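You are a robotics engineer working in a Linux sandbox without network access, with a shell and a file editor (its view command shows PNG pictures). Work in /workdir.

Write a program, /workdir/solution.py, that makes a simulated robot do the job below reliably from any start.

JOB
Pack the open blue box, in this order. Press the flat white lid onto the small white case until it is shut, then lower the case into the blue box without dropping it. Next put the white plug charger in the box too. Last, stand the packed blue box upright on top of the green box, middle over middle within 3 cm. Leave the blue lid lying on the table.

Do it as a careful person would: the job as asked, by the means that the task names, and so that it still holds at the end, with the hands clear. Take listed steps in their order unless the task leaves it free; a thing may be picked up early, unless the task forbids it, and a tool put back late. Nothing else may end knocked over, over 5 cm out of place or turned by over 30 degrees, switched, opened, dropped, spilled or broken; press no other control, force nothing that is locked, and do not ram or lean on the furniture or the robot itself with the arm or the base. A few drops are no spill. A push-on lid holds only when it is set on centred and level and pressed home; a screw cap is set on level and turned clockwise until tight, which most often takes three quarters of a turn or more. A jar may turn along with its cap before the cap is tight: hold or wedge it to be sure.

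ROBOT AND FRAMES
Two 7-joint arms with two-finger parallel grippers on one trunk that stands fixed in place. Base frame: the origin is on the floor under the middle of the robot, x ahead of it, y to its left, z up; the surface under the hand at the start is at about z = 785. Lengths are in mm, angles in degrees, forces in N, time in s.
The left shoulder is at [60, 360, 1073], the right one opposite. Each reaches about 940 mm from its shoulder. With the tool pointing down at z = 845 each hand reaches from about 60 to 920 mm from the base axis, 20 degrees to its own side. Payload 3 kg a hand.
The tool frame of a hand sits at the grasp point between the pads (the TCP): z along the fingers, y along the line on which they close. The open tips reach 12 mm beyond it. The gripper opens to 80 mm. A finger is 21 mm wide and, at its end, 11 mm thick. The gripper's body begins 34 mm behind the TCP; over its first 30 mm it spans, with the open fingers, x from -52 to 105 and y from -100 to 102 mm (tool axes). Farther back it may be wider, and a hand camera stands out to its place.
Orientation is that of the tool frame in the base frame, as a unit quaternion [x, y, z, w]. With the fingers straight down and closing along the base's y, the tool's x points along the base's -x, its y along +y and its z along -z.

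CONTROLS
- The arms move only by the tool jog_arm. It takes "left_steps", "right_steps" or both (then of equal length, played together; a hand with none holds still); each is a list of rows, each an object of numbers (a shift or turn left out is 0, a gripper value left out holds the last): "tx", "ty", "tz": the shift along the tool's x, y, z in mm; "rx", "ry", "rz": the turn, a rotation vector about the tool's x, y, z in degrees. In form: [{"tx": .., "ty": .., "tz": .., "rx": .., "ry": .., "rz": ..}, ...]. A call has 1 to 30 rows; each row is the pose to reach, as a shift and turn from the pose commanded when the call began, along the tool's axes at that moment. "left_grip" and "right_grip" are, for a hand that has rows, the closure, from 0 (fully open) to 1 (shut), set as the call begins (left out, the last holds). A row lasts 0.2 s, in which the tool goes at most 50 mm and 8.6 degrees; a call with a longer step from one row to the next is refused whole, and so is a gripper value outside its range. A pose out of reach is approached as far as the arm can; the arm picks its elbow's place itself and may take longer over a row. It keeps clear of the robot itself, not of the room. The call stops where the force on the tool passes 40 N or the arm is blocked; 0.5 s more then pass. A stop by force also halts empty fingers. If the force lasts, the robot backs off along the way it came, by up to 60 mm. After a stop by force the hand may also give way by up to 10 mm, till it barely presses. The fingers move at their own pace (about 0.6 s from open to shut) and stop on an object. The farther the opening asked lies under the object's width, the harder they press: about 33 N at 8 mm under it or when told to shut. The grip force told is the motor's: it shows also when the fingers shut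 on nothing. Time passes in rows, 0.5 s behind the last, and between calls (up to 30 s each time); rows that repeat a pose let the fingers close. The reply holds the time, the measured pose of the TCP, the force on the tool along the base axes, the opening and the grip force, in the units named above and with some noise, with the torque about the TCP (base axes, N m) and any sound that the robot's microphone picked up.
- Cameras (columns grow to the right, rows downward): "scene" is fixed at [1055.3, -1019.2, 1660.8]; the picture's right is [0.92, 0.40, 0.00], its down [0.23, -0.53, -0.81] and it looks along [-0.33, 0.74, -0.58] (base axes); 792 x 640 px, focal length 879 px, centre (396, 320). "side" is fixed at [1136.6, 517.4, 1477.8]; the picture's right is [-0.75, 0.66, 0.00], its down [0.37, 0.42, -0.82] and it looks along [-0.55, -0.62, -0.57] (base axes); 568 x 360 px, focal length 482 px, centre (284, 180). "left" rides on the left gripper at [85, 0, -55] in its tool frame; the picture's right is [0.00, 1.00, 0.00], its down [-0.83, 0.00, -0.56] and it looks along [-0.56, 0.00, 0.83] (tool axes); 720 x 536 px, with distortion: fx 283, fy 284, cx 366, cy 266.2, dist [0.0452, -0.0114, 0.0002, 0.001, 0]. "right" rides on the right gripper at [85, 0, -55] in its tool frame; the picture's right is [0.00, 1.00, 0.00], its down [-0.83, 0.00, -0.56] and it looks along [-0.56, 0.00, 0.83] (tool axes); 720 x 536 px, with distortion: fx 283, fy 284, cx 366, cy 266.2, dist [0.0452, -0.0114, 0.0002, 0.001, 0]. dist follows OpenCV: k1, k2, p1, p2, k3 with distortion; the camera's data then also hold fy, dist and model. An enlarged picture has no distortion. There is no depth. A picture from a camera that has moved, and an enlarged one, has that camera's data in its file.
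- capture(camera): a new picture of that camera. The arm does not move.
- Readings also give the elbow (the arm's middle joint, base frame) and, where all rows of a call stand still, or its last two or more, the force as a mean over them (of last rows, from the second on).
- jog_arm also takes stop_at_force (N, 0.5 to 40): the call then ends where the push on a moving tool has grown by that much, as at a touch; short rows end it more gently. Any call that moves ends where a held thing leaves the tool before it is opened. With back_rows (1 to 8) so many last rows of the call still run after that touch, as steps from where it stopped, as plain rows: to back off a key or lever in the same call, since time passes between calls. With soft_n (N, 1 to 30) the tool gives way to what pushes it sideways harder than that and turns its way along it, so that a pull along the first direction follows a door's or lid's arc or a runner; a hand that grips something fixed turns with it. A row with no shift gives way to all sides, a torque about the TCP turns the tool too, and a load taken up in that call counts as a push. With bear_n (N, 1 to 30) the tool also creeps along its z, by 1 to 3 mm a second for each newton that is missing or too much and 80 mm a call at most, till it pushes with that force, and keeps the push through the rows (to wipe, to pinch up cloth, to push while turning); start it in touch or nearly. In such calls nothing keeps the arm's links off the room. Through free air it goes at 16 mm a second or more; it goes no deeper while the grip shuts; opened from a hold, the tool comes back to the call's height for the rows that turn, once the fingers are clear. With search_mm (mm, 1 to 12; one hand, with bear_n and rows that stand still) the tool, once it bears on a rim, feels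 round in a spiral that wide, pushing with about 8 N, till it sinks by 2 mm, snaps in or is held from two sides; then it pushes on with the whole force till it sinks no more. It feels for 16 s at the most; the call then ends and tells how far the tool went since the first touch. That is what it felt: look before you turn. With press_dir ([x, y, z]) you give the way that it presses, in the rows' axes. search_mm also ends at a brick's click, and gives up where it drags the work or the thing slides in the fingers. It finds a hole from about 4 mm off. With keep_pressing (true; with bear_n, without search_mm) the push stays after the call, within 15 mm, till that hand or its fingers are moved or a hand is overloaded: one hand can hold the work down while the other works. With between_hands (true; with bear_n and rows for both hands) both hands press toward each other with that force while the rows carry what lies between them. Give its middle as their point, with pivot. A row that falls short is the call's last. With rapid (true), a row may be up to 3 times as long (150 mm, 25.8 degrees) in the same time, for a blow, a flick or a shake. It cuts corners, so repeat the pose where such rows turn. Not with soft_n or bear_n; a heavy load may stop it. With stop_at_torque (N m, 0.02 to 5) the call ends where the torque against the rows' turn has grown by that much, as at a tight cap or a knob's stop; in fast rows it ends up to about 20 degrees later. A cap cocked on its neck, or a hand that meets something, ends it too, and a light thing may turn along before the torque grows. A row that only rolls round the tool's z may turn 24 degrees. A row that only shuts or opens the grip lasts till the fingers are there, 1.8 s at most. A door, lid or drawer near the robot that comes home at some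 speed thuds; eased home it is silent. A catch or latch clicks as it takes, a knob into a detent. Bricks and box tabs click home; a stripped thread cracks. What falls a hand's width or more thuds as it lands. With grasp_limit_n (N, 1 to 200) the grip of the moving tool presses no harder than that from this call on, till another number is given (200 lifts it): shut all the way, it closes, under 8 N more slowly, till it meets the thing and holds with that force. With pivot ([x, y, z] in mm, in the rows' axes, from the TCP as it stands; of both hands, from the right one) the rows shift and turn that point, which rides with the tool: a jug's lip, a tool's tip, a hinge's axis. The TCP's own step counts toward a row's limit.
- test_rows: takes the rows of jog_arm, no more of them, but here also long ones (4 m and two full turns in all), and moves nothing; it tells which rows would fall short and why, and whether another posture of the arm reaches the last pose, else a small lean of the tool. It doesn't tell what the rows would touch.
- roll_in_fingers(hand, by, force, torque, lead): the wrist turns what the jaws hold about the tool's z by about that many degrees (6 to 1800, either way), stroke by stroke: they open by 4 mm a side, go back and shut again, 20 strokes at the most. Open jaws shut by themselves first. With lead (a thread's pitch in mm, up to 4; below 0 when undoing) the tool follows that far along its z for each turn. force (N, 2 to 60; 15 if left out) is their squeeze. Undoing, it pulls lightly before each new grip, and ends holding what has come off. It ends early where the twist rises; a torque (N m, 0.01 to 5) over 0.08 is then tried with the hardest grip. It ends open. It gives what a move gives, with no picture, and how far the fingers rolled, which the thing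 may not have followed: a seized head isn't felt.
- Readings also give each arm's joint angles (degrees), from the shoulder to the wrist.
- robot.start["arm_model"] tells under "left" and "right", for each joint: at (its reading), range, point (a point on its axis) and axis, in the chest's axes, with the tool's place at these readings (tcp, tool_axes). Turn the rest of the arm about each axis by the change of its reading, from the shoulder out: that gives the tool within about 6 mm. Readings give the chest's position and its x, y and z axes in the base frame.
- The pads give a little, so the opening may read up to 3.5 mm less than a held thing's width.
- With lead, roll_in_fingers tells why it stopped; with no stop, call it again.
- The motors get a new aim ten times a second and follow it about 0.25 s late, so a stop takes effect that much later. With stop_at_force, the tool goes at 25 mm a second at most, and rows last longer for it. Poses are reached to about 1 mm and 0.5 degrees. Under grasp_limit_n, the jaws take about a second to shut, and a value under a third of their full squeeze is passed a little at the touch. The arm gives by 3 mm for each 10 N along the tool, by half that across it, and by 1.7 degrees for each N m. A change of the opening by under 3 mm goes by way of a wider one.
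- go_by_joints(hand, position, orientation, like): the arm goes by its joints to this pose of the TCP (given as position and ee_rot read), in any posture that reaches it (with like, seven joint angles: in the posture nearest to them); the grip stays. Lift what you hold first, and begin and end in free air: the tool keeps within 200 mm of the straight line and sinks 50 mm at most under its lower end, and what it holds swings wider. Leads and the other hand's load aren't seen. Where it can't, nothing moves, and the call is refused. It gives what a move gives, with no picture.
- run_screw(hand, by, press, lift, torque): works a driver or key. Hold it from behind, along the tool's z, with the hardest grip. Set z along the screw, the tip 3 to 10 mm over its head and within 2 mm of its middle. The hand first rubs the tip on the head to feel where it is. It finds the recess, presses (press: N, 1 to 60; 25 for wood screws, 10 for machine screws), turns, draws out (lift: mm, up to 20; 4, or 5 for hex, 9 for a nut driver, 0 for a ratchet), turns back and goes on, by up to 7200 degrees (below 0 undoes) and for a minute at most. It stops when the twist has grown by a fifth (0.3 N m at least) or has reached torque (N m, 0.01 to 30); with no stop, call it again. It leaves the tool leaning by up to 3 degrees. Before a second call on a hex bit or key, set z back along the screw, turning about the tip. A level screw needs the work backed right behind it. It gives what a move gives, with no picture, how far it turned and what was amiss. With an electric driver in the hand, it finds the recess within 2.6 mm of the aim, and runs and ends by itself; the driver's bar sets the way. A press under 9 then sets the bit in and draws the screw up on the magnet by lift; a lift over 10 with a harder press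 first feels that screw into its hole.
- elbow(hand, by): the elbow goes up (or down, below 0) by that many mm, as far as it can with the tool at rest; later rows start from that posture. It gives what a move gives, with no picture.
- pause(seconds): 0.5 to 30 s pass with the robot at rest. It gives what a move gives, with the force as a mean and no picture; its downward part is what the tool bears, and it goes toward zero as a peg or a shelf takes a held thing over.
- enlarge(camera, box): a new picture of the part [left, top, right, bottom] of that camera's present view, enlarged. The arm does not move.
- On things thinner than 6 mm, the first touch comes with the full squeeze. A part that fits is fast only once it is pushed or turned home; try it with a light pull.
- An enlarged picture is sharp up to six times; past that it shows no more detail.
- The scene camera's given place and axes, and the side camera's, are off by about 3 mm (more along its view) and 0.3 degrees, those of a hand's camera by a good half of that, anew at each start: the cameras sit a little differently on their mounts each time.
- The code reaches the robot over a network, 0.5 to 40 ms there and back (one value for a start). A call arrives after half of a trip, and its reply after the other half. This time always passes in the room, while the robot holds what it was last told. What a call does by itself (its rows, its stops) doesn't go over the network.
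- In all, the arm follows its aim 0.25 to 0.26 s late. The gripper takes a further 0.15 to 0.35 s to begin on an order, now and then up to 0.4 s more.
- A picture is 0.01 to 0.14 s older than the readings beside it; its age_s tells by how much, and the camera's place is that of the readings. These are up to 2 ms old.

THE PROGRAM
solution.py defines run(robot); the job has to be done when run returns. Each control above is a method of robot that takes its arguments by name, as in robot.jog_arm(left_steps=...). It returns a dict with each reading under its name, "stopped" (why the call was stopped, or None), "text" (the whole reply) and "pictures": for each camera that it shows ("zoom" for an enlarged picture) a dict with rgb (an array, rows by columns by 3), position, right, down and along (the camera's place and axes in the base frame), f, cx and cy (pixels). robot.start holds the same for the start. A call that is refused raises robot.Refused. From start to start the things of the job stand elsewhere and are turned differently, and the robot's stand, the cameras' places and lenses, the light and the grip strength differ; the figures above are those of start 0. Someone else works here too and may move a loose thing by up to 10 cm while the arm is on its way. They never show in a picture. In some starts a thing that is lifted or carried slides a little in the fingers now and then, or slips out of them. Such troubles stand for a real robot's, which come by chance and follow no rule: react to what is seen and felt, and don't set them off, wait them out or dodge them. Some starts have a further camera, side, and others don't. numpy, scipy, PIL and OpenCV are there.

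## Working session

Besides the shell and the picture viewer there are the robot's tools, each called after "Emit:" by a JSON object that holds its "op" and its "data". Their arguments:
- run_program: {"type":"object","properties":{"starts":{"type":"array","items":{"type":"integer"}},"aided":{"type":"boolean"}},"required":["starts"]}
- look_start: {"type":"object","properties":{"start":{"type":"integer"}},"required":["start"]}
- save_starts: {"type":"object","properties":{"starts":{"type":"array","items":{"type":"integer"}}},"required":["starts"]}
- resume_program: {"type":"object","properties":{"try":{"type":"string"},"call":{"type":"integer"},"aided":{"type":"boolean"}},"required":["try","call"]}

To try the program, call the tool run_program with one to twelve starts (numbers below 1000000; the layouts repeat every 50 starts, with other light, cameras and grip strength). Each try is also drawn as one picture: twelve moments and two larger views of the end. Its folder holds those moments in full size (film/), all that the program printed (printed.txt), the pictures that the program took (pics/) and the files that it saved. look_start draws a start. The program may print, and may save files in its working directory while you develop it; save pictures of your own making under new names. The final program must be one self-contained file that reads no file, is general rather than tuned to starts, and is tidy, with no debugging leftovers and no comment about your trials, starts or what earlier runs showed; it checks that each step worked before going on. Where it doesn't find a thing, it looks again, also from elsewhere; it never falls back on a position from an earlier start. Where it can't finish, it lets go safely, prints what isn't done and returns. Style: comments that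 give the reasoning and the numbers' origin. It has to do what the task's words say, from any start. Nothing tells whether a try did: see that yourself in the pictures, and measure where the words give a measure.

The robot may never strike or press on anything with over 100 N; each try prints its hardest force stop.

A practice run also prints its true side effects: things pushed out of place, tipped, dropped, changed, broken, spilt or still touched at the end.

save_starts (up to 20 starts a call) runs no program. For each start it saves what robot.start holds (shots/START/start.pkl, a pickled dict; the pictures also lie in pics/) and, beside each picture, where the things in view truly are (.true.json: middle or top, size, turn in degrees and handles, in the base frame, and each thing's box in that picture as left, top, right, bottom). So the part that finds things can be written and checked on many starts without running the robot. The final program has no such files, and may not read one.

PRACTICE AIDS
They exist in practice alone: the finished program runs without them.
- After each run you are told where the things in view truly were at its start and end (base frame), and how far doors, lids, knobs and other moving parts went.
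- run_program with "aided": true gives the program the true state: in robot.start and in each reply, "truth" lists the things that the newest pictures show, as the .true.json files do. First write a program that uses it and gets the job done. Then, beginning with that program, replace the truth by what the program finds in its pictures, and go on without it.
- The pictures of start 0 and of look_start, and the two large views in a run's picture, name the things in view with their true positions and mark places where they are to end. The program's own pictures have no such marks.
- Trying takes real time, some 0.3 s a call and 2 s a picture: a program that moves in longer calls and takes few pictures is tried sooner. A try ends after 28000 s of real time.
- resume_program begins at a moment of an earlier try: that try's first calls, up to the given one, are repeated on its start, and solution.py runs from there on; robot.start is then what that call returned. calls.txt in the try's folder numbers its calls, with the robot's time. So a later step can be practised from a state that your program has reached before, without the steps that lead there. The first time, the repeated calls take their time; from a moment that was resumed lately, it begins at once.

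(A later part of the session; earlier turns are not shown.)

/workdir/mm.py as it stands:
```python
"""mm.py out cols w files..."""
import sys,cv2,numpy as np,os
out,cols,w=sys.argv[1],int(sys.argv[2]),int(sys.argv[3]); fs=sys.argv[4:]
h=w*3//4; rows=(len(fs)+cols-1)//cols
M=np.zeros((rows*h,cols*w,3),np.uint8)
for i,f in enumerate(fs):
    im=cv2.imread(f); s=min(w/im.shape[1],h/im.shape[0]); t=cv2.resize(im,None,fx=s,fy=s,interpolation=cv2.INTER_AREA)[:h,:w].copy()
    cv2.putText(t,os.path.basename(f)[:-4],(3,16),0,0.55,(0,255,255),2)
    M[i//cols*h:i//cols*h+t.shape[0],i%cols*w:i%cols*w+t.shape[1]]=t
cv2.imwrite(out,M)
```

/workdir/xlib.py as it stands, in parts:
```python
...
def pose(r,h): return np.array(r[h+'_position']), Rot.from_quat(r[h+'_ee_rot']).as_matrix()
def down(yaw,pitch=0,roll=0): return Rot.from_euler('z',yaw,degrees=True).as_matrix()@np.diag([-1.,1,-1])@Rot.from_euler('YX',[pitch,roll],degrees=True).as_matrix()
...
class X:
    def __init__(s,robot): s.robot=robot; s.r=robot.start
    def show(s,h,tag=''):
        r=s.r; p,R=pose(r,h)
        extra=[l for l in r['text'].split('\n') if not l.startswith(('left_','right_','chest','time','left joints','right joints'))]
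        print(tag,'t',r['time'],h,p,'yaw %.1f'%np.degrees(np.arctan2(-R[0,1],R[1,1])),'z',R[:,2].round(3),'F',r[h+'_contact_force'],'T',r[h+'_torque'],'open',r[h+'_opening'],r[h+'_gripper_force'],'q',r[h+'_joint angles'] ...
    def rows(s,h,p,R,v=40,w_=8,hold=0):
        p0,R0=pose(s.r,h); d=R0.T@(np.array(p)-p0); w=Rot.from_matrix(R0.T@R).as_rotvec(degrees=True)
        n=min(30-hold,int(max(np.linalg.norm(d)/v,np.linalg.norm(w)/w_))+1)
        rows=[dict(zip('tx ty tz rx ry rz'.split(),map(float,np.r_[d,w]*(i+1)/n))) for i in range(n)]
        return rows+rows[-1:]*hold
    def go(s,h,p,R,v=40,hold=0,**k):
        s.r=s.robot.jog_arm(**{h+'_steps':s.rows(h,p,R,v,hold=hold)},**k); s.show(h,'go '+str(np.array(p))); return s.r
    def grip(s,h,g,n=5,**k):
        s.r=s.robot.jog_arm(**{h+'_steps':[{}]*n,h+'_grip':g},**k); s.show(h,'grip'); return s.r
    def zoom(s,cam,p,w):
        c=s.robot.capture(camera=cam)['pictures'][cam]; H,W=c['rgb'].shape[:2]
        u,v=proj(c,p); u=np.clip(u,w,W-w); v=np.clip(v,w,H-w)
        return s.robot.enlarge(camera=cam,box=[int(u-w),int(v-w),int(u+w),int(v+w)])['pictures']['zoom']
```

```bash
cd /workdir; cut -c1-1500 runs/004_start12/printed.txt | sed 's/\["left joints allow a turn about the tool.s z of"\]//; s/the commanded pose now lies.*//' ; cd runs/004_start12/pics; python3 /workdir/mm.py /tmp/a.png 4 495 $(ls *zoom.png)
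```

```text
{'stopped': None, 'text': 'right hand would fall short: row 2, 3 (row 2: the arm is stretched; short by 130.0 mm and 0.0 degrees; no clear posture reaches the last pose from here)', 'right hand would fall short': 'row 2, 3 (row 2: the arm is stretched; short by 130.0 mm and 0.0 degrees; no clear posture reaches the last pose from here)', 'truth': [{'name': 'small case', 'centre': [686.0, 67.0, 820.0], 'size': [48.0, 34.0, 71.0], 'yaw': -105.0, 'tilt': 0, 'foot_top_z': [785.0, 856.0]}, {'name': 'box', 'centre': [754.0, -216.0, 833.0], 'size': [122.0, 152.0, 97.0], 'yaw': -81.0, 'tilt': 0, 'foot_top_z': [785.0, 882.0]}, {'name': 'plug charger', 'centre': [738.0, -72.0, 797.0], 'size': [62.0, 36.0, 24.0], 'yaw': 171.0, 'tilt': 0, 'foot_top_z': [785.0, 809.0]}, {'name': 'box', 'centre': [481.0, -61.0, 824.0], 'size': [165.0, 160.0, 79.0], 'yaw': -14.0, 'tilt': 0, 'foot_top_z': [785.0, 864.0]}, {'name': 'small case lid', 'centre': [820.0, 172.0, 790.0], 'size': [58.0, 41.0, 10.0], 'yaw': 90.0, 'tilt': 0, 'foot_top_z': [785.0, 794.0]}, {'name': 'stop button', 'centre': [794.0, 408.0, 884.0], 'handles': [[794.0, 408.0, 890.0]], 'moves': 'slides', 'axis': [0.0, 0.0, -1.0], 'now': 0.0, 'shut_open': [0.0, 6.0]}, {'name': 'curled paper', 'centre': [580.0, -439.0, 803.0], 'corners': [[488.0, -456.0, 785.0], [568.0, -531.0, 785.0], [660.0, -433.0, 785.0], [580.0, -359.0, 785.0]], 'top_z': 825.0}, {'name': 'box lid', 'centre': [320.0, -378.0, 798.0], 'size': [122.0, 152.0, 26.0], 'yaw': 90
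go [790 172 900] t 2.0 left [791.6 172.2 900.3] yaw -0.2 z [ 0.17 -0.   -0.98] F [-0.7, -0.4, 0.8] T [0.01, -0.01, 0.02] open 80.2 0.0 q [12.4, 42.9, 3.1, 83.1, -6.3, 44.6, 18.4] None [] 
go [815 172 830] t 3.3 left [813.2 171.  828.8] yaw 0.3 z [ 0.17  0.   -0.98] F [-0.4, 0.4, 0.1] T [0.01, 0.01, 0.01] open 80.2 0.0 q [12.7, 53.8, 2.4, 74.8, -6.5, 41.8, 18.7] None [] 
go [820 172 800] t 4.5 left [821.5 172.7 800.1] yaw -0.2 z [ 0.17 -0.   -0.98] F [0.0, -0.1, -0.7] T [-0.02, 0.02, -0.04] open 80.2 0.0 q [12.5, 58.5, 2.4, 70.8, -6.5, 41.1, 17.9] None [] 
go [820 172 790] t 5.5 left [820.9 171.6 798.5] yaw -0.2 z [ 0.17 -0.   -0.98] F [1.0, -0.4, -0.6] T [0.02, 0.01, -0.02] open 80.2 0.1 q [12.6, 58.6, 2.3, 70.8, -6.6, 41.0, 18.0] stopped in row 1 (left hand): the force on the tool changed by as much as was asked; 
go [820.9 171.6 800. ] t 6.6 left [820.9 172.1 799.9] yaw -0.2 z [ 0.18 -0.   -0.98] F [0.8, -0.6, -0.8] T [0.02, -0.01, 0.01] open 80.2 0.0 q [12.5, 58.4, 2.4, 70.9, -6.5, 41.0, 17.9] None [] 
grip t 9.1 left [820.9 172.1 799.9] yaw -0.2 z [ 0.18 -0.   -0.98] F [-0.7, 0.4, -0.8] T [0.0, 0.0, -0.03] open 57.8 18.6 q [12.5, 58.4, 2.4, 70.9, -6.5, 41.0, 17.9] None [] 
go [800 172 900] t 10.7 left [801.3 171.9 899.2] yaw 0.4 z [ 0.17  0.   -0.98] F [0.1, -0.1, 0.3] T [0.02, 0.01, 0.02] open 57.8 18.0 q [12.8, 44.8, 2.5, 80.0, -6.2, 45.8, 18.6] None [] 
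go [ 600  150 1000] t 12.9 left [ 599.9  151.9 1002.7] yaw -0.2 z [-0.01  0.   -1.  ] F [-0.5, 0.1, -0.3] T [-0.03, -0.01, 0.03] open 57.8 18.3 q [14.7, 9.6, 6.6, 116.8, -1.3, 54.0, 21.8] None [] 
go [ 700  150 1100] t 17.2 left [ 698.6  149.  1100.2] yaw -44.8 z [ 0.7  -0.69  0.17] F [0.2, -0.2, 0.1] T [0.01, -0.01, -0.01] open 57.8 18.6 q [-4.9, 11.8, 15.8, 125.3, 140.9, 62.9, -156.6] None [] 
go [ 700  150 1100] t 24.0 left [ 700.   149.8 1099.4] yaw 44.8 z [ 0.  0. -1.] F [0.2, 1.3, -1.2] T [-0.01, 0.02, 0.03] open 57.8 18.4 q [68.4, 43.9, -73.3, 82.4, 41.8, 83.9, 40.6] None [] 
go [686  67 900] t 26.6 left [685.3  67.9 899.9] yaw -14.8 z [ 0.17 -0.04 -0.98] F [0.0, 0.4, 0.4] T [0.0, -0.01, 0.0] open 57.8 18.7 q [71.0, 47.6, -53.6, 99.7, 48.6, 47.2, -17.2] None [] 
go [686  67 875] t 27.9 left [687.9  66.5 874.5] yaw -15.2 z [ 0.17 -0.04 -0.98] F [0.3, 0.0, -1.1] T [0.01, 0.0, 0.02] open 57.8 18.7 q [69.5, 50.2, -51.7, 98.8, 51.0, 45.6, -18.8] None [] 
go [686  67 855] t 30.5 left [686.8  65.6 866.8] yaw -15.2 z [ 0.17 -0.04 -0.98] F [0.8, -1.0, 0.9] T [0.04, 0.01, 0.02] open 57.8 18.2 q [69.2, 50.7, -50.9, 98.8, 51.4, 44.9, -18.9] stopped in row 9 (left hand): the force on the tool changed by as much as was asked; 
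go [686  67 855] t 31.7 left [686.1  65.7 867.1] yaw -15.0 z [ 0.17 -0.05 -0.98] F [-0.1, 0.7, 1.0] T [0.02, -0.02, -0.03] open 57.8 18.4 q [69.1, 50.4, -50.8, 99.1, 51.5, 44.6, -18.8] stopped in row 3 (left hand): the force on the tool changed by as much as was asked; 
go [686  67 855] t 33.3 left [685.6  66.  867. ] yaw -15.0 z [ 0.17 -0.05 -0.98] F [-0.4, 0.4, 1.4] T [0.03, -0.03, -0.01] open 57.8 18.4 q [69.1, 50.4, -50.7, 99.2, 51.2, 44.6, -18.6] stopped in row 4 (left hand): the force on the tool changed by as much as was asked; 
go [686  67 855] t 34.8 left [685.8  65.8 867. ] yaw -15.0 z [ 0.17 -0.05 -0.98] F [-0.7, 0.6, 2.2] T [0.02, -0.03, -0.02] open 57.8 18.3 q [69.0, 50.3, -50.5, 99.1, 51.0, 44.6, -18.5] stopped in row 4 (left hand): the force on the tool changed by as much as was asked; 
go [686  67 855] t 36.3 left [686.3  65.7 867.1] yaw -15.0 z [ 0.17 -0.05 -0.98] F [0.3, -0.3, 2.5] T [0.02, -0.05, -0.03] open 57.8 18.1 q [68.7, 50.3, -50.4, 98.9, 50.8, 44.8, -18.4] stopped in row 4 (left hand): the force on the tool changed by as much as was asked; 
go [686  67 855] t 37.8 left [686.8  66.6 867.1] yaw -15.0 z [ 0.17 -0.05 -0.98] F [-0.1, -0.9, 0.5] T [0.04, -0.01, 0.0] open 57.8 17.7 q [68.5, 50.2, -50.2, 98.8, 50.7, 44.8, -18.4] stopped in row 4 (left hand): the force on the tool changed by as much as was asked; 
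grip t 39.6 left [686.7  66.5 867.1] yaw -15.0 z [ 0.17 -0.05 -0.98] F [-0.4, 0.2, 0.2] T [0.01, 0.01, 0.0] open 79.8 0.1 q [68.5, 50.2, -50.2, 98.9, 50.7, 44.8, -18.4] None [] 
go [686  67 930] t 40.9 left [687.3  68.  929.2] yaw -14.8 z [-0.  0. -1.] F [0.1, -0.1, 0.2] T [0.02, -0.01, 0.01] open 79.8 0.1 q [65.5, 47.7, -53.0, 89.4, 40.9, 64.2, -11.9] None [] 
```

View /tmp/a.png

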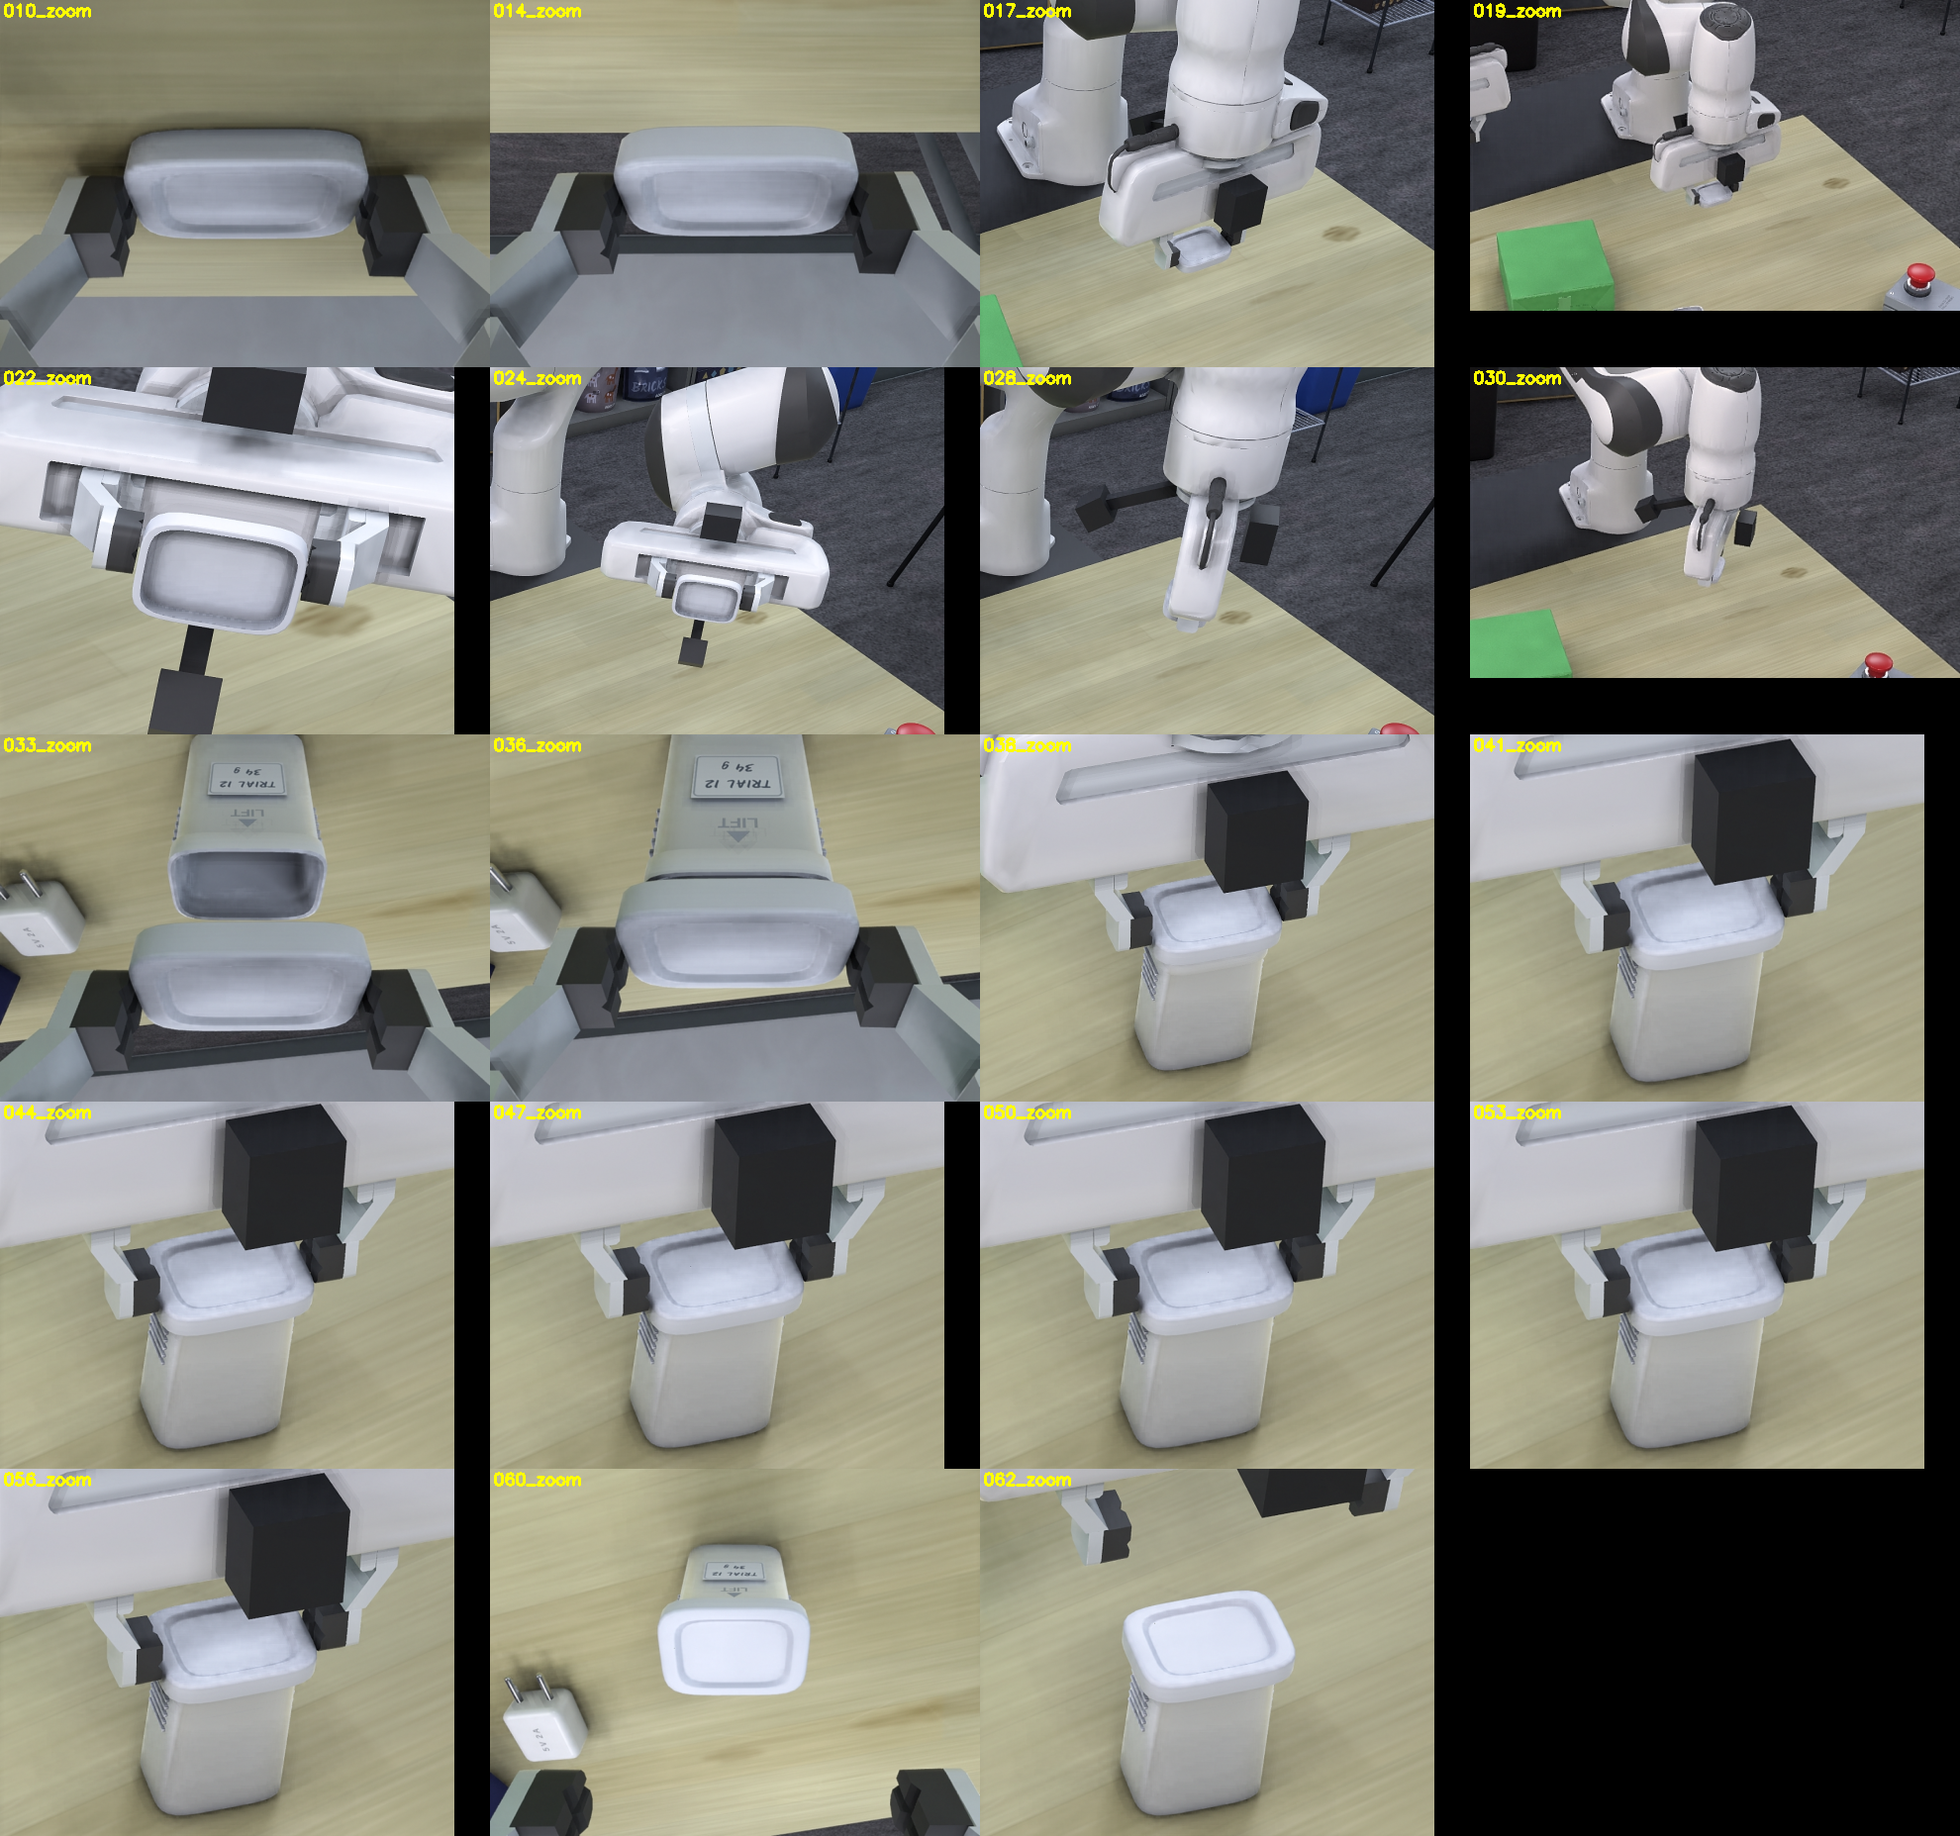

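```bash
cd /workdir; sed -i 's/        extra=\[l for.*/        extra=[l[:200] for l in r["text"].split("\\n") if not l.startswith(("left_","right_","chest","time","left joints","right joints"))]/; s/,r\[.stopped.\],extra,.*/,extra, [(t["name"][-5:],t["centre"],t["yaw"],t["tilt"],t["foot_top_z"]) for t in r.get("truth",[]) if t["name"] in s.watch])/; s/def __init__(s,robot): s.robot=robot;/def __init__(s,robot): s.robot=robot; s.watch=();/' xlib.py
tail -5 runs/004_start12/calls.txt
cat > e.py <<'E'
def run(robot):
    x=X(robot); go=x.go; x.watch=('small case lid','small case')
    R=down(-15)
    def lifttest():
        x.grip('left',0)
        go('left',[685,67,866],R,hold=2); x.grip('left',1,grasp_limit_n=20)
        go('left',[685,67,885],R,hold=5); x.zoom('scene',[686,67,850],50)
        x.r=robot.pause(seconds=2); x.show('left')
        go('left',[685,67,860],R,stop_at_force=3); x.grip('left',0)
        go('left',[685,67,890],R,hold=2)
    lifttest()
    x.grip('left',1)
    go('left',[685,67,878],R,hold=2)
    go('left',[685,67,860],R,v=2,stop_at_force=3)
    for f in (3,6,10,15,20,25,30):
        x.r=robot.jog_arm(left_steps=[{}]*8,bear_n=f); x.show('left','bear %d'%f)
    x.zoom('scene',[686,67,850],50)
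    go('left',[685,67,890],R,hold=2)
    lifttest()
E
cat xlib.py e.py > solution.py
```

```text
55 40.9 s jog_arm
56 41.0 s capture
57 41.0 s enlarge
58 41.0 s capture
59 41.1 s enlarge
```

Emit:
{"op": "resume_program", "data": {"try": "004_start12", "call": 58, "aided": true}}

```text
start 12: the program ran to its end; ended at 93 s after 33 calls; force stops 0; side effects: none; picture: runs/005_start12/film.png
truly, at the start (base frame, mm): small case middle [686.0, 67.0, 820.0], turned -105.0 degrees; box middle [754.0, -216.0, 833.0], turned -81.0 degrees; plug charger middle [738.0, -72.0, 797.0], turned 171.0 degrees; box middle [481.0, -61.0, 824.0], turned -14.0 degrees; small case lid middle [820.0, 172.0, 790.0], turned 90.0 degrees; stop button middle [794.0, 408.0, 884.0], slid to 0.0 (shut 0.0, open 6.0); curled paper middle [580.0, -439.0, 803.0]; box lid middle [320.0, -378.0, 798.0], turned 90.0 degrees; stop button box middle [827.0, 423.0, 827.0], turned 24.0 degrees
truly, at the end (base frame, mm): small case middle [684.0, 68.0, 820.0], turned -105.0 degrees; box middle [754.0, -216.0, 833.0], turned -81.0 degrees; plug charger middle [738.0, -72.0, 797.0], turned 171.0 degrees; box middle [481.0, -61.0, 824.0], turned -14.0 degrees; small case lid middle [684.0, 68.0, 856.0], turned 74.0 degrees; right table drawer middle [724.0, 162.0, 656.0], slid to 0.0 (shut 0.0, open 340.0); stop button middle [794.0, 408.0, 884.0], slid to 0.0 (shut 0.0, open 6.0); stop button box middle [827.0, 423.0, 827.0], turned 24.0 degrees; curled paper middle [580.0, -439.0, 803.0]; box lid middle [320.0, -378.0, 798.0], turned 90.0 degrees
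truly, parts that move: stop button slides from 0 (shut) to 6 (open) mm: 0 at the start, 0 to 0 on the way, 0 at the end; right table drawer slides from 0 (shut) to 340 (open) mm: 0 at the start, 0 to 0 on the way, 0 at the end
2.6  68.  873.4] yaw -15.1 z [-0.01  0.   -1.  ] F [-0.1, 0.2, -0.3] T [-0.01, 0.01, -0.02] open 79.9 0.1 q [63.8, 50.9, -49.1, 91.2, 43.2, 59.0, -13.3] [] [(' case', [684.0, 67.0, 820.0], -105.0, 0, [785.0, 856.0]), ('e lid', [684.0, 67.0, 856.0], 74.0, 0, [852.0, 861.0])]
go [685  67 866] t 81.5 left [685.4  67.1 866. ] yaw -14.9 z [-0. -0. -1.] F [-0.3, 0.2, 0.5] T [0.01, 0.02, 0.01] open 79.9 0.1 q [63.3, 51.6, -48.4, 90.9, 43.9, 58.0, -13.6] [] [(' case', [684.0, 67.0, 820.0], -105.0, 0, [785.0, 856.0]), ('e lid', [684.0, 67.0, 856.0], 74.0, 0, [852.0, 861.0])]
grip t 84.1 left [685.4  67.  866.1] yaw -14.9 z [-0. -0. -1.] F [0.5, 0.6, 0.0] T [0.03, 0.02, 0.0] open 57.9 18.9 q [63.3, 51.6, -48.4, 90.9, 43.8, 58.0, -13.6] [] [(' case', [684.0, 67.0, 820.0], -105.0, 0, [785.0, 856.0]), ('e lid', [684.0, 67.0, 856.0], 74.0, 0, [852.0, 861.0])]
go [685  67 885] t 85.8 left [684.6  66.2 884.7] yaw -14.9 z [ 0.01  0.01 -1.  ] F [0.6, 0.4, -0.4] T [-0.01, 0.01, 0.01] open 57.9 18.6 q [64.2, 50.0, -49.4, 91.1, 42.2, 59.1, -12.7] [] [(' case', [683.0, 67.0, 839.0], -105.0, 0, [803.0, 875.0]), ('e lid', [683.0, 67.0, 875.0], 74.0, 0, [870.0, 880.0])]
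 t 88.5 left [684.6  66.2 884.8] yaw -14.9 z [ 0.01  0.01 -1.  ] F [0.1, -0.2, 0.3] T [0.01, 0.05, -0.01] open 57.9 18.2 q [64.2, 50.0, -49.4, 91.1, 42.2, 59.1, -12.7] [] [(' case', [683.0, 67.0, 839.0], -105.0, 0, [803.0, 875.0]), ('e lid', [683.0, 67.0, 875.0], 74.0, 0, [870.0, 880.0])]
go [685  67 860] t 90.2 left [685.6  67.6 866.1] yaw -15.2 z [-0. -0. -1.] F [0.2, 0.0, -0.6] T [0.02, -0.03, -0.01] open 57.9 18.8 q [62.8, 51.3, -47.7, 90.9, 43.1, 57.7, -13.3] ["stopped in row 1 (left hand): the force on the tool changed by as much as was asked; the commanded pose now lies on the row's line, as far along as the tool got"] [(' case', [684.0, 68.0, 821.0], -105.0, 0, [785.0, 856.0]), ('e lid', [684.0, 68.0, 856.0], 74.0, 0, [852.0, 861.0])]
grip t 92.3 left [685.7  67.6 867.1] yaw -15.2 z [-0. -0. -1.] F [0.4, -0.3, -0.5] T [0.01, 0.03, 0.0] open 79.7 0.1 q [62.8, 51.2, -47.7, 90.9, 43.0, 57.8, -13.3] [] [(' case', [684.0, 68.0, 820.0], -105.0, 0, [785.0, 856.0]), ('e lid', [684.0, 68.0, 856.0], 74.0, 0, [852.0, 861.0])]
go [685  67 890] t 93.5 left [684.1  65.5 888.4] yaw -15.2 z [-0. -0. -1.] F [0.2, 0.3, 0.4] T [0.02, 0.01, 0.02] open 79.7 0.0 q [63.7, 49.1, -48.7, 91.1, 41.5, 59.3, -12.4] [] [(' case', [684.0, 68.0, 820.0], -105.0, 0, [785.0, 856.0]), ('e lid', [684.0, 68.0, 856.0], 74.0, 0, [852.0, 861.0])]
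```

```bash
cd /workdir; cat > pp.sh <<'E'
#!/bin/bash
sed 's/ q \[[^]]*\]//; s/; the commanded pose now lies[^"]*//; s/: the force on the tool changed by as much as was asked//' "$1"/printed.txt | cut -c1-${2:-420}
E
chmod +x pp.sh; ./pp.sh runs/005_start12 | head -24
```

```text
grip t 42.2 left [688.2  68.4 929.1] yaw -15.2 z [-0.  0. -1.] F [0.2, 1.1, 0.2] T [0.01, 0.01, -0.02] open 79.6 0.2 [] [(' case', [685.0, 67.0, 820.0], -105.0, 0, [785.0, 856.0]), ('e lid', [685.0, 67.0, 856.0], 75.0, 0, [852.0, 861.0])]
go [685  67 866] t 43.5 left [684.5  66.8 865.6] yaw -15.2 z [-0.  0. -1.] F [0.0, 0.4, 0.1] T [0.02, 0.03, 0.0] open 79.6 0.0 [] [(' case', [685.0, 67.0, 820.0], -105.0, 0, [785.0, 856.0]), ('e lid', [685.0, 67.0, 856.0], 75.0, 0, [852.0, 861.0])]
grip t 46.3 left [684.5  66.7 865.6] yaw -14.6 z [-0.  0. -1.] F [0.1, 0.5, -0.5] T [-0.02, 0.03, 0.01] open 57.6 17.6 [] [(' case', [685.0, 67.0, 820.0], -105.0, 0, [785.0, 856.0]), ('e lid', [684.0, 67.0, 856.0], 75.0, 0, [852.0, 861.0])]
go [685  67 885] t 48.0 left [684.2  66.2 884.4] yaw -15.2 z [ 0.   -0.01 -1.  ] F [0.0, -0.5, -0.7] T [-0.03, -0.05, -0.01] open 57.6 18.3 [] [(' case', [685.0, 67.0, 820.0], -105.0, 0, [785.0, 856.0]), ('e lid', [684.0, 66.0, 875.0], 75.0, 1, [870.0, 881.0])]
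 t 50.6 left [684.2  66.2 884.4] yaw -15.2 z [ 0.   -0.01 -1.  ] F [0.0, -0.3, -0.2] T [-0.03, 0.03, -0.01] open 57.6 18.4 [] [(' case', [685.0, 67.0, 820.0], -105.0, 0, [785.0, 856.0]), ('e lid', [684.0, 66.0, 875.0], 75.0, 1, [870.0, 880.0])]
go [685  67 860] t 52.3 left [685.1  67.8 865.9] yaw -15.1 z [ 0.   -0.01 -1.  ] F [0.5, -0.1, 1.3] T [0.03, 0.0, -0.02] open 57.6 18.3 ["stopped in row 1 (left hand)"] [(' case', [685.0, 68.0, 820.0], -105.0, 0, [785.0, 856.0]), ('e lid', [685.0, 68.0, 857.0], 75.0, 1, [851.0, 862.0])]
grip t 54.2 left [684.8  67.  864.5] yaw -15.1 z [ 0.   -0.01 -1.  ] F [0.5, 0.3, 0.5] T [-0.02, -0.01, -0.01] open 80.0 0.0 [] [(' case', [685.0, 68.0, 820.0], -105.0, 0, [785.0, 856.0]), ('e lid', [685.0, 68.0, 856.0], 75.0, 0, [852.0, 861.0])]
go [685  67 890] t 55.4 left [684.5  66.6 891.4] yaw -15.2 z [-0.    0.01 -1.  ] F [-0.2, -0.9, -0.5] T [-0.03, -0.02, -0.03] open 80.0 0.0 [] [(' case', [685.0, 68.0, 820.0], -105.0, 0, [785.0, 856.0]), ('e lid', [685.0, 68.0, 856.0], 75.0, 0, [852.0, 861.0])]
grip t 59.5 left [684.5  66.6 891.4] yaw -15.2 z [-0.    0.01 -1.  ] F [-0.2, 0.0, -0.2] T [-0.01, -0.02, 0.01] open 0.0 0.0 [] [(' case', [685.0, 68.0, 820.0], -105.0, 0, [785.0, 856.0]), ('e lid', [685.0, 68.0, 856.0], 75.0, 0, [852.0, 861.0])]
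go [685  67 878] t 60.6 left [684.9  67.2 878.3] yaw -14.7 z [ 0.  0. -1.] F [-0.5, 0.3, -0.1] T [-0.01, 0.0, 0.01] open 0.0 0.1 [] [(' case', [685.0, 68.0, 820.0], -105.0, 0, [785.0, 856.0]), ('e lid', [685.0, 68.0, 856.0], 75.0, 0, [852.0, 861.0])]
go [685  67 860] t 62.1 left [685.4  67.6 873.2] yaw -15.1 z [-0. -0. -1.] F [-0.4, 0.7, 0.1] T [0.0, -0.02, -0.01] open 0.0 0.0 ['heard: snap', "stopped in row 5 (left hand)"] [(' case', [685.0, 68.0, 820.0], -105.0, 0, [785.0, 856.0]), ('e lid', [685.0, 68.0, 856.0], 74.0, 0, [852.0, 861.0])]
bear 3 t 64.2 left [685.4  67.  873.2] yaw -15.1 z [-0. -0. -1.] F [-0.6, 0.6, 2.4] T [0.04, 0.02, 0.0] open 0.0 0.1 [] [(' case', [685.0, 67.0, 820.0], -105.0, 0, [785.0, 856.0]), ('e lid', [686.0, 67.0, 856.0], 74.0, 0, [852.0, 861.0])]
bear 6 t 66.4 left [685.4  66.9 873.1] yaw -15.1 z [ 0. -0. -1.] F [-0.4, 1.9, 6.5] T [0.02, 0.05, 0.01] open 0.0 0.1 [] [(' case', [685.0, 67.0, 820.0], -105.0, 0, [785.0, 856.0]), ('e lid', [686.0, 67.0, 856.0], 74.0, 0, [852.0, 861.0])]
bear 10 t 68.5 left [685.6  66.7 873. ] yaw -15.1 z [ 0. -0. -1.] F [-0.2, 0.5, 10.3] T [0.07, 0.03, 0.01] open 0.0 0.1 [] [(' case', [685.0, 67.0, 820.0], -105.0, 0, [785.0, 856.0]), ('e lid', [686.0, 67.0, 856.0], 74.0, 0, [851.0, 861.0])]
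bear 15 t 70.7 left [685.9  66.5 872.9] yaw -14.9 z [ 0. -0. -1.] F [-0.8, 0.2, 15.0] T [-0.01, 0.05, 0.0] open 0.0 0.1 [] [(' case', [686.0, 67.0, 820.0], -105.0, 0, [785.0, 856.0]), ('e lid', [686.0, 66.0, 856.0], 74.0, 0, [851.0, 861.0])]
bear 20 t 72.8 left [686.5  66.1 872.5] yaw -14.9 z [ 0. -0. -1.] F [-1.2, 0.5, 18.7] T [0.04, 0.15, 0.0] open 0.0 0.1 [] [(' case', [686.0, 66.0, 820.0], -105.0, 1, [784.0, 856.0]), ('e lid', [687.0, 66.0, 856.0], 74.0, 0, [851.0, 861.0])]
bear 25 t 74.9 left [686.8  65.8 872.4] yaw -15.1 z [ 0.01 -0.01 -1.  ] F [-2.5, 0.8, 26.1] T [0.06, 0.13, 0.02] open 0.0 0.0 [] [(' case', [686.0, 66.0, 820.0], -105.0, 1, [784.0, 856.0]), ('e lid', [687.0, 66.0, 856.0], 74.0, 0, [851.0, 861.0])]
bear 30 t 77.0 left [687.   65.6 872.4] yaw -15.1 z [ 0.01 -0.01 -1.  ] F [-2.2, 1.0, 30.4] T [0.06, 0.13, 0.03] open 0.0 0.0 [] [(' case', [687.0, 66.0, 820.0], -105.0, 0, [784.0, 856.0]), ('e lid', [687.0, 66.0, 856.0], 74.0, 0, [851.0, 861.0])]
go [685  67 890] t 78.3 left [682.6  67.9 873.4] yaw -15.1 z [-0.01  0.   -1.  ] F [0.1, -0.4, 0.2] T [-0.04, 0.01, 0.01] open 0.0 0.0 [] [(' case', [684.0, 67.0, 820.0], -105.0, 0, [785.0, 856.0]), ('e lid', [684.0, 67.0, 856.0], 74.0, 0, [852.0, 861.0])]
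grip t 80.4 left [682.6  68.  873.4] yaw -15.1 z [-0.01  0.   -1.  ] F [-0.1, 0.2, -0.3] T [-0.01, 0.01, -0.02] open 79.9 0.1 [] [(' case', [684.0, 67.0, 820.0], -105.0, 0, [785.0, 856.0]), ('e lid', [684.0, 67.0, 856.0], 74.0, 0, [852.0, 861.0])]
go [685  67 866] t 81.5 left [685.4  67.1 866. ] yaw -14.9 z [-0. -0. -1.] F [-0.3, 0.2, 0.5] T [0.01, 0.02, 0.01] open 79.9 0.1 [] [(' case', [684.0, 67.0, 820.0], -105.0, 0, [785.0, 856.0]), ('e lid', [684.0, 67.0, 856.0], 74.0, 0, [852.0, 861.0])]
grip t 84.1 left [685.4  67.  866.1] yaw -14.9 z [-0. -0. -1.] F [0.5, 0.6, 0.0] T [0.03, 0.02, 0.0] open 57.9 18.9 [] [(' case', [684.0, 67.0, 820.0], -105.0, 0, [785.0, 856.0]), ('e lid', [684.0, 67.0, 856.0], 74.0, 0, [852.0, 861.0])]
go [685  67 885] t 85.8 left [684.6  66.2 884.7] yaw -14.9 z [ 0.01  0.01 -1.  ] F [0.6, 0.4, -0.4] T [-0.01, 0.01, 0.01] open 57.9 18.6 [] [(' case', [683.0, 67.0, 839.0], -105.0, 0, [803.0, 875.0]), ('e lid', [683.0, 67.0, 875.0], 74.0, 0, [870.0, 880.0])]
 t 88.5 left [684.6  66.2 884.8] yaw -14.9 z [ 0.01  0.01 -1.  ] F [0.1, -0.2, 0.3] T [0.01, 0.05, -0.01] open 57.9 18.2 [] [(' case', [683.0, 67.0, 839.0], -105.0, 0, [803.0, 875.0]), ('e lid', [683.0, 67.0, 875.0], 74.0, 0, [870.0, 880.0])]
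```

```bash
cd /workdir; cat runs/004_start12/calls.txt | sed -n 24,36p; cat >> xlib.py <<'E'
    def fine(s,h,p,R,tol=0.35):
        for i in range(5):
            s.r=s.robot.jog_arm(**{h+'_steps':s.rows(h,p,R,hold=1)})
            q,Q=pose(s.r,h); e=np.linalg.norm(q-p); print('   fine',q-p)
            if e<tol: break
    def truth(s,n):
        return [t for t in s.r['truth'] if t['name']==n][0]
E
cat > e.py <<'E'
def run(robot):
    x=X(robot); go=x.go; x.watch=('small case lid','small case')
    R=down(-15,-10); ex=down(-15)[:,0]; ey=R[:,1]
    for dx,dy in ((0,0),(2,0),(-2,0),(0,2),(0,-2),(3,0),(-3,0),(0,3),(0,-3),(4,0),(0,4)):
        x.fine('left',np.array([686,67,877.]),R,1)
        x.r=robot.capture(camera='side')
        off=np.array(x.truth('small case lid')['centre'])-pose(x.r,'left')[0]
        c=np.array(x.truth('small case')['centre']); p=c+dx*ex+dy*ey-off; p[2]=875
        x.fine('left',p,R); print('TRY',dx,dy,off,c)
        p[2]=860; go('left',p,R,v=1,stop_at_force=2)
    x.fine('left',np.array([686,67,877.]),R,1)
    c=np.array(x.truth('small case')['centre']); p=c-off; p[2]=875
    x.fine('left',p,R);p[2]=860; go('left',p,R,v=1,stop_at_force=2)
    for f in (3,6,9,12,15,20):
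        x.r=robot.jog_arm(left_steps=[{}]*8,bear_n=f,press_dir=list(map(float,R.T@[0,0,-1]))); x.show('left','bear %d'%f)
        if 'snap' in x.r['text']: print({k:v for k,v in x.r.items() if k not in('truth','text')}); break
E
cat xlib.py e.py > solution.py
```

```text
24 24.0 s capture
25 24.0 s enlarge
26 24.1 s capture
27 24.1 s enlarge
28 26.6 s jog_arm
29 26.7 s capture
30 26.7 s enlarge
31 27.9 s jog_arm
32 27.9 s capture
33 28.0 s enlarge
34 28.0 s capture
35 28.1 s enlarge
36 30.5 s jog_arm
```

Emit:
{"op": "resume_program", "data": {"try": "004_start12", "call": 30, "aided": true}}

```text
start 12: the program crashed; ended at 30 s after 4 calls; force stops 0; side effects: white case/cap is still touched; picture: runs/006_start12/film.png
truly, at the start (base frame, mm): small case middle [686.0, 67.0, 820.0], turned -105.0 degrees; box middle [754.0, -216.0, 833.0], turned -81.0 degrees; plug charger middle [738.0, -72.0, 797.0], turned 171.0 degrees; box middle [481.0, -61.0, 824.0], turned -14.0 degrees; small case lid middle [820.0, 172.0, 790.0], turned 90.0 degrees; stop button middle [794.0, 408.0, 884.0], slid to 0.0 (shut 0.0, open 6.0); curled paper middle [580.0, -439.0, 803.0]; box lid middle [320.0, -378.0, 798.0], turned 90.0 degrees; stop button box middle [827.0, 423.0, 827.0], turned 24.0 degrees
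truly, at the end (base frame, mm): small case middle [686.0, 67.0, 820.0], turned -105.0 degrees; box middle [754.0, -216.0, 833.0], turned -81.0 degrees; plug charger middle [738.0, -72.0, 797.0], turned 171.0 degrees; box middle [481.0, -61.0, 824.0], turned -14.0 degrees; small case lid middle [685.0, 67.0, 867.0], turned 75.0 degrees; right table drawer middle [724.0, 162.0, 656.0], slid to 0.0 (shut 0.0, open 340.0); stop button middle [794.0, 408.0, 884.0], slid to 0.0 (shut 0.0, open 6.0); stop button box middle [827.0, 423.0, 827.0], turned 24.0 degrees; curled paper middle [580.0, -439.0, 803.0]; box lid middle [320.0, -378.0, 798.0], turned 90.0 degrees
truly, parts that move: stop button slides from 0 (shut) to 6 (open) mm: 0 at the start, 0 to 0 on the way, 0 at the end; right table drawer slides from 0 (shut) to 340 (open) mm: 0 at the start, 0 to 0 on the way, 0 at the end
   fine [ 1.  -0.3 -0.7]
   fine [0.2 0.  1.1]
   fine [ 0.2  0.2 -0.1]
Traceback (most recent call last):
  File "solution.py", line 40, in run
    off=np.array(x.truth('small case lid')['centre'])-pose(x.r,'left')[0]
                                                      ~~~~^^^^^^^^^^^^
  File "solution.py", line 4, in pose
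    def pose(r,h): return np.array(r[h+'_position']), Rot.from_quat(r[h+'_ee_rot']).as_matrix()
                                   ~^^^^^^^^^^^^^^^
KeyError: 'left_position'
```

```bash
cd /workdir; sed -i "s/        x.r=robot.capture(camera='side')/        x.r['truth']=robot.capture(camera='side')['truth']/" e.py; cat xlib.py e.py > solution.py
```

```text
(no output)
```

Emit:
{"op": "resume_program", "data": {"try": "004_start12", "call": 28, "aided": true}}

```text
start 12: the program ran to its end; ended at 121 s after 93 calls; force stops 0; side effects: white case/cap is still touched; picture: runs/007_start12/film.png
truly, at the start (base frame, mm): small case middle [686.0, 67.0, 820.0], turned -105.0 degrees; box middle [754.0, -216.0, 833.0], turned -81.0 degrees; plug charger middle [738.0, -72.0, 797.0], turned 171.0 degrees; box middle [481.0, -61.0, 824.0], turned -14.0 degrees; small case lid middle [820.0, 172.0, 790.0], turned 90.0 degrees; stop button middle [794.0, 408.0, 884.0], slid to 0.0 (shut 0.0, open 6.0); curled paper middle [580.0, -439.0, 803.0]; box lid middle [320.0, -378.0, 798.0], turned 90.0 degrees; stop button box middle [827.0, 423.0, 827.0], turned 24.0 degrees
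truly, at the end (base frame, mm): small case middle [686.0, 67.0, 820.0], turned -106.0 degrees; box middle [754.0, -216.0, 833.0], turned -81.0 degrees; plug charger middle [738.0, -72.0, 797.0], turned 171.0 degrees; box middle [481.0, -61.0, 824.0], turned -14.0 degrees; small case lid middle [686.0, 68.0, 855.0], turned 75.0 degrees; right table drawer middle [724.0, 162.0, 656.0], slid to 0.0 (shut 0.0, open 340.0); stop button middle [794.0, 408.0, 884.0], slid to 0.0 (shut 0.0, open 6.0); stop button box middle [827.0, 423.0, 827.0], turned 24.0 degrees; curled paper middle [580.0, -439.0, 803.0]; box lid middle [320.0, -378.0, 798.0], turned 90.0 degrees
truly, parts that move: stop button slides from 0 (shut) to 6 (open) mm: 0 at the start, 0 to 0 on the way, 0 at the end; right table drawer slides from 0 (shut) to 340 (open) mm: 0 at the start, 0 to 0 on the way, 0 at the end
.02] open 57.6 18.1 q [66.1, 48.1, -46.9, 99.2, 47.5, 42.8, -17.2] ["stopped in row 11 (left hand): the force on the tool changed by as much as was asked; the commanded pose now lies on the row's line, as far along as the tool got"] [(' case', [686.0, 68.0, 821.0], -106.0, 0, [785.0, 856.0]), ('e lid', [686.0, 67.0, 857.0], 75.0, 1, [851.0, 862.0])]
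bear 3 t 114.2 left [687.7  67.  866.7] yaw -15.1 z [ 0.17 -0.05 -0.98] F [0.7, 0.0, 3.0] T [0.04, -0.03, 0.01] open 57.6 18.4 q [66.1, 48.1, -46.9, 99.3, 47.4, 42.7, -17.2] [] [(' case', [686.0, 68.0, 820.0], -106.0, 0, [785.0, 856.0]), ('e lid', [686.0, 67.0, 856.0], 75.0, 0, [851.0, 861.0])]
bear 6 t 116.3 left [687.9  67.  866.5] yaw -15.1 z [ 0.17 -0.05 -0.98] F [-0.3, -0.3, 6.3] T [0.01, 0.02, -0.03] open 57.6 18.7 q [66.0, 48.1, -46.8, 99.2, 47.4, 42.7, -17.1] [] [(' case', [686.0, 68.0, 820.0], -106.0, 0, [785.0, 856.0]), ('e lid', [686.0, 67.0, 856.0], 75.0, 0, [851.0, 861.0])]
bear 9 t 118.5 left [687.9  67.1 866.4] yaw -15.0 z [ 0.17 -0.05 -0.98] F [0.1, 0.2, 8.3] T [0.03, 0.0, 0.02] open 57.6 18.3 q [66.0, 48.0, -46.7, 99.4, 47.5, 42.4, -17.3] [] [(' case', [686.0, 68.0, 820.0], -106.0, 0, [785.0, 856.0]), ('e lid', [686.0, 67.0, 856.0], 75.0, 0, [851.0, 861.0])]
bear 12 t 120.6 left [687.9  66.9 865.5] yaw -15.1 z [ 0.17 -0.05 -0.98] F [0.0, 0.3, 11.8] T [0.17, 0.02, 0.0] open 57.6 18.0 q [66.1, 48.2, -46.7, 99.3, 47.3, 42.2, -17.1] ['heard: snap'] [(' case', [686.0, 67.0, 820.0], -106.0, 0, [785.0, 856.0]), ('e lid', [686.0, 68.0, 855.0], 75.0, 0, [850.0, 860.0])]
{'stopped': None, 'time': 120.6, 'left_position': [687.9, 66.9, 865.5], 'left_ee_rot': [0.131, 0.987, -0.013, 0.09], 'left_contact_force': [0.0, 0.3, 11.8], 'left_mean force': [-0.09, 0.5, 11.23], 'left_torque': [0.17, 0.02, 0.0], 'left_opening': 57.6, 'left_gripper_force': 18.0, 'left_joint angles': [66.1, 48.2, -46.7, 99.3, 47.3, 42.2, -17.1], 'left_elbow': [224.5, 135.4, 1239.7], 'right_position': [524.8, -235.6, 1160.4], 'right_ee_rot': [0.0, 1.0, 0.0, 0.0], 'right_contact_force': [0.9, 0.4, 0.4], 'right_mean force': [0.02, 0.06, 0.11], 'right_torque': [0.03, 0.0, -0.01], 'right_opening': 80.0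, 'right_gripper_force': 0.1, 'right_joint angles': [6.3, -14.4, 7.8, 121.1, 2.0, 73.2, 13.3], 'right_elbow': [59.1, -350.2, 1394.1], "left joints allow a turn about the tool's z of": [250.0, -140.0], 'chest position': [-0.4, 0.0, 1073.0], 'chest axes': [[1.0, 0.0, 0.0003], [0.0, 1.0, 0.0], [-0.0003, 0.0, 1.0]], 'heard': 'snap', 'pictures': {}}
```

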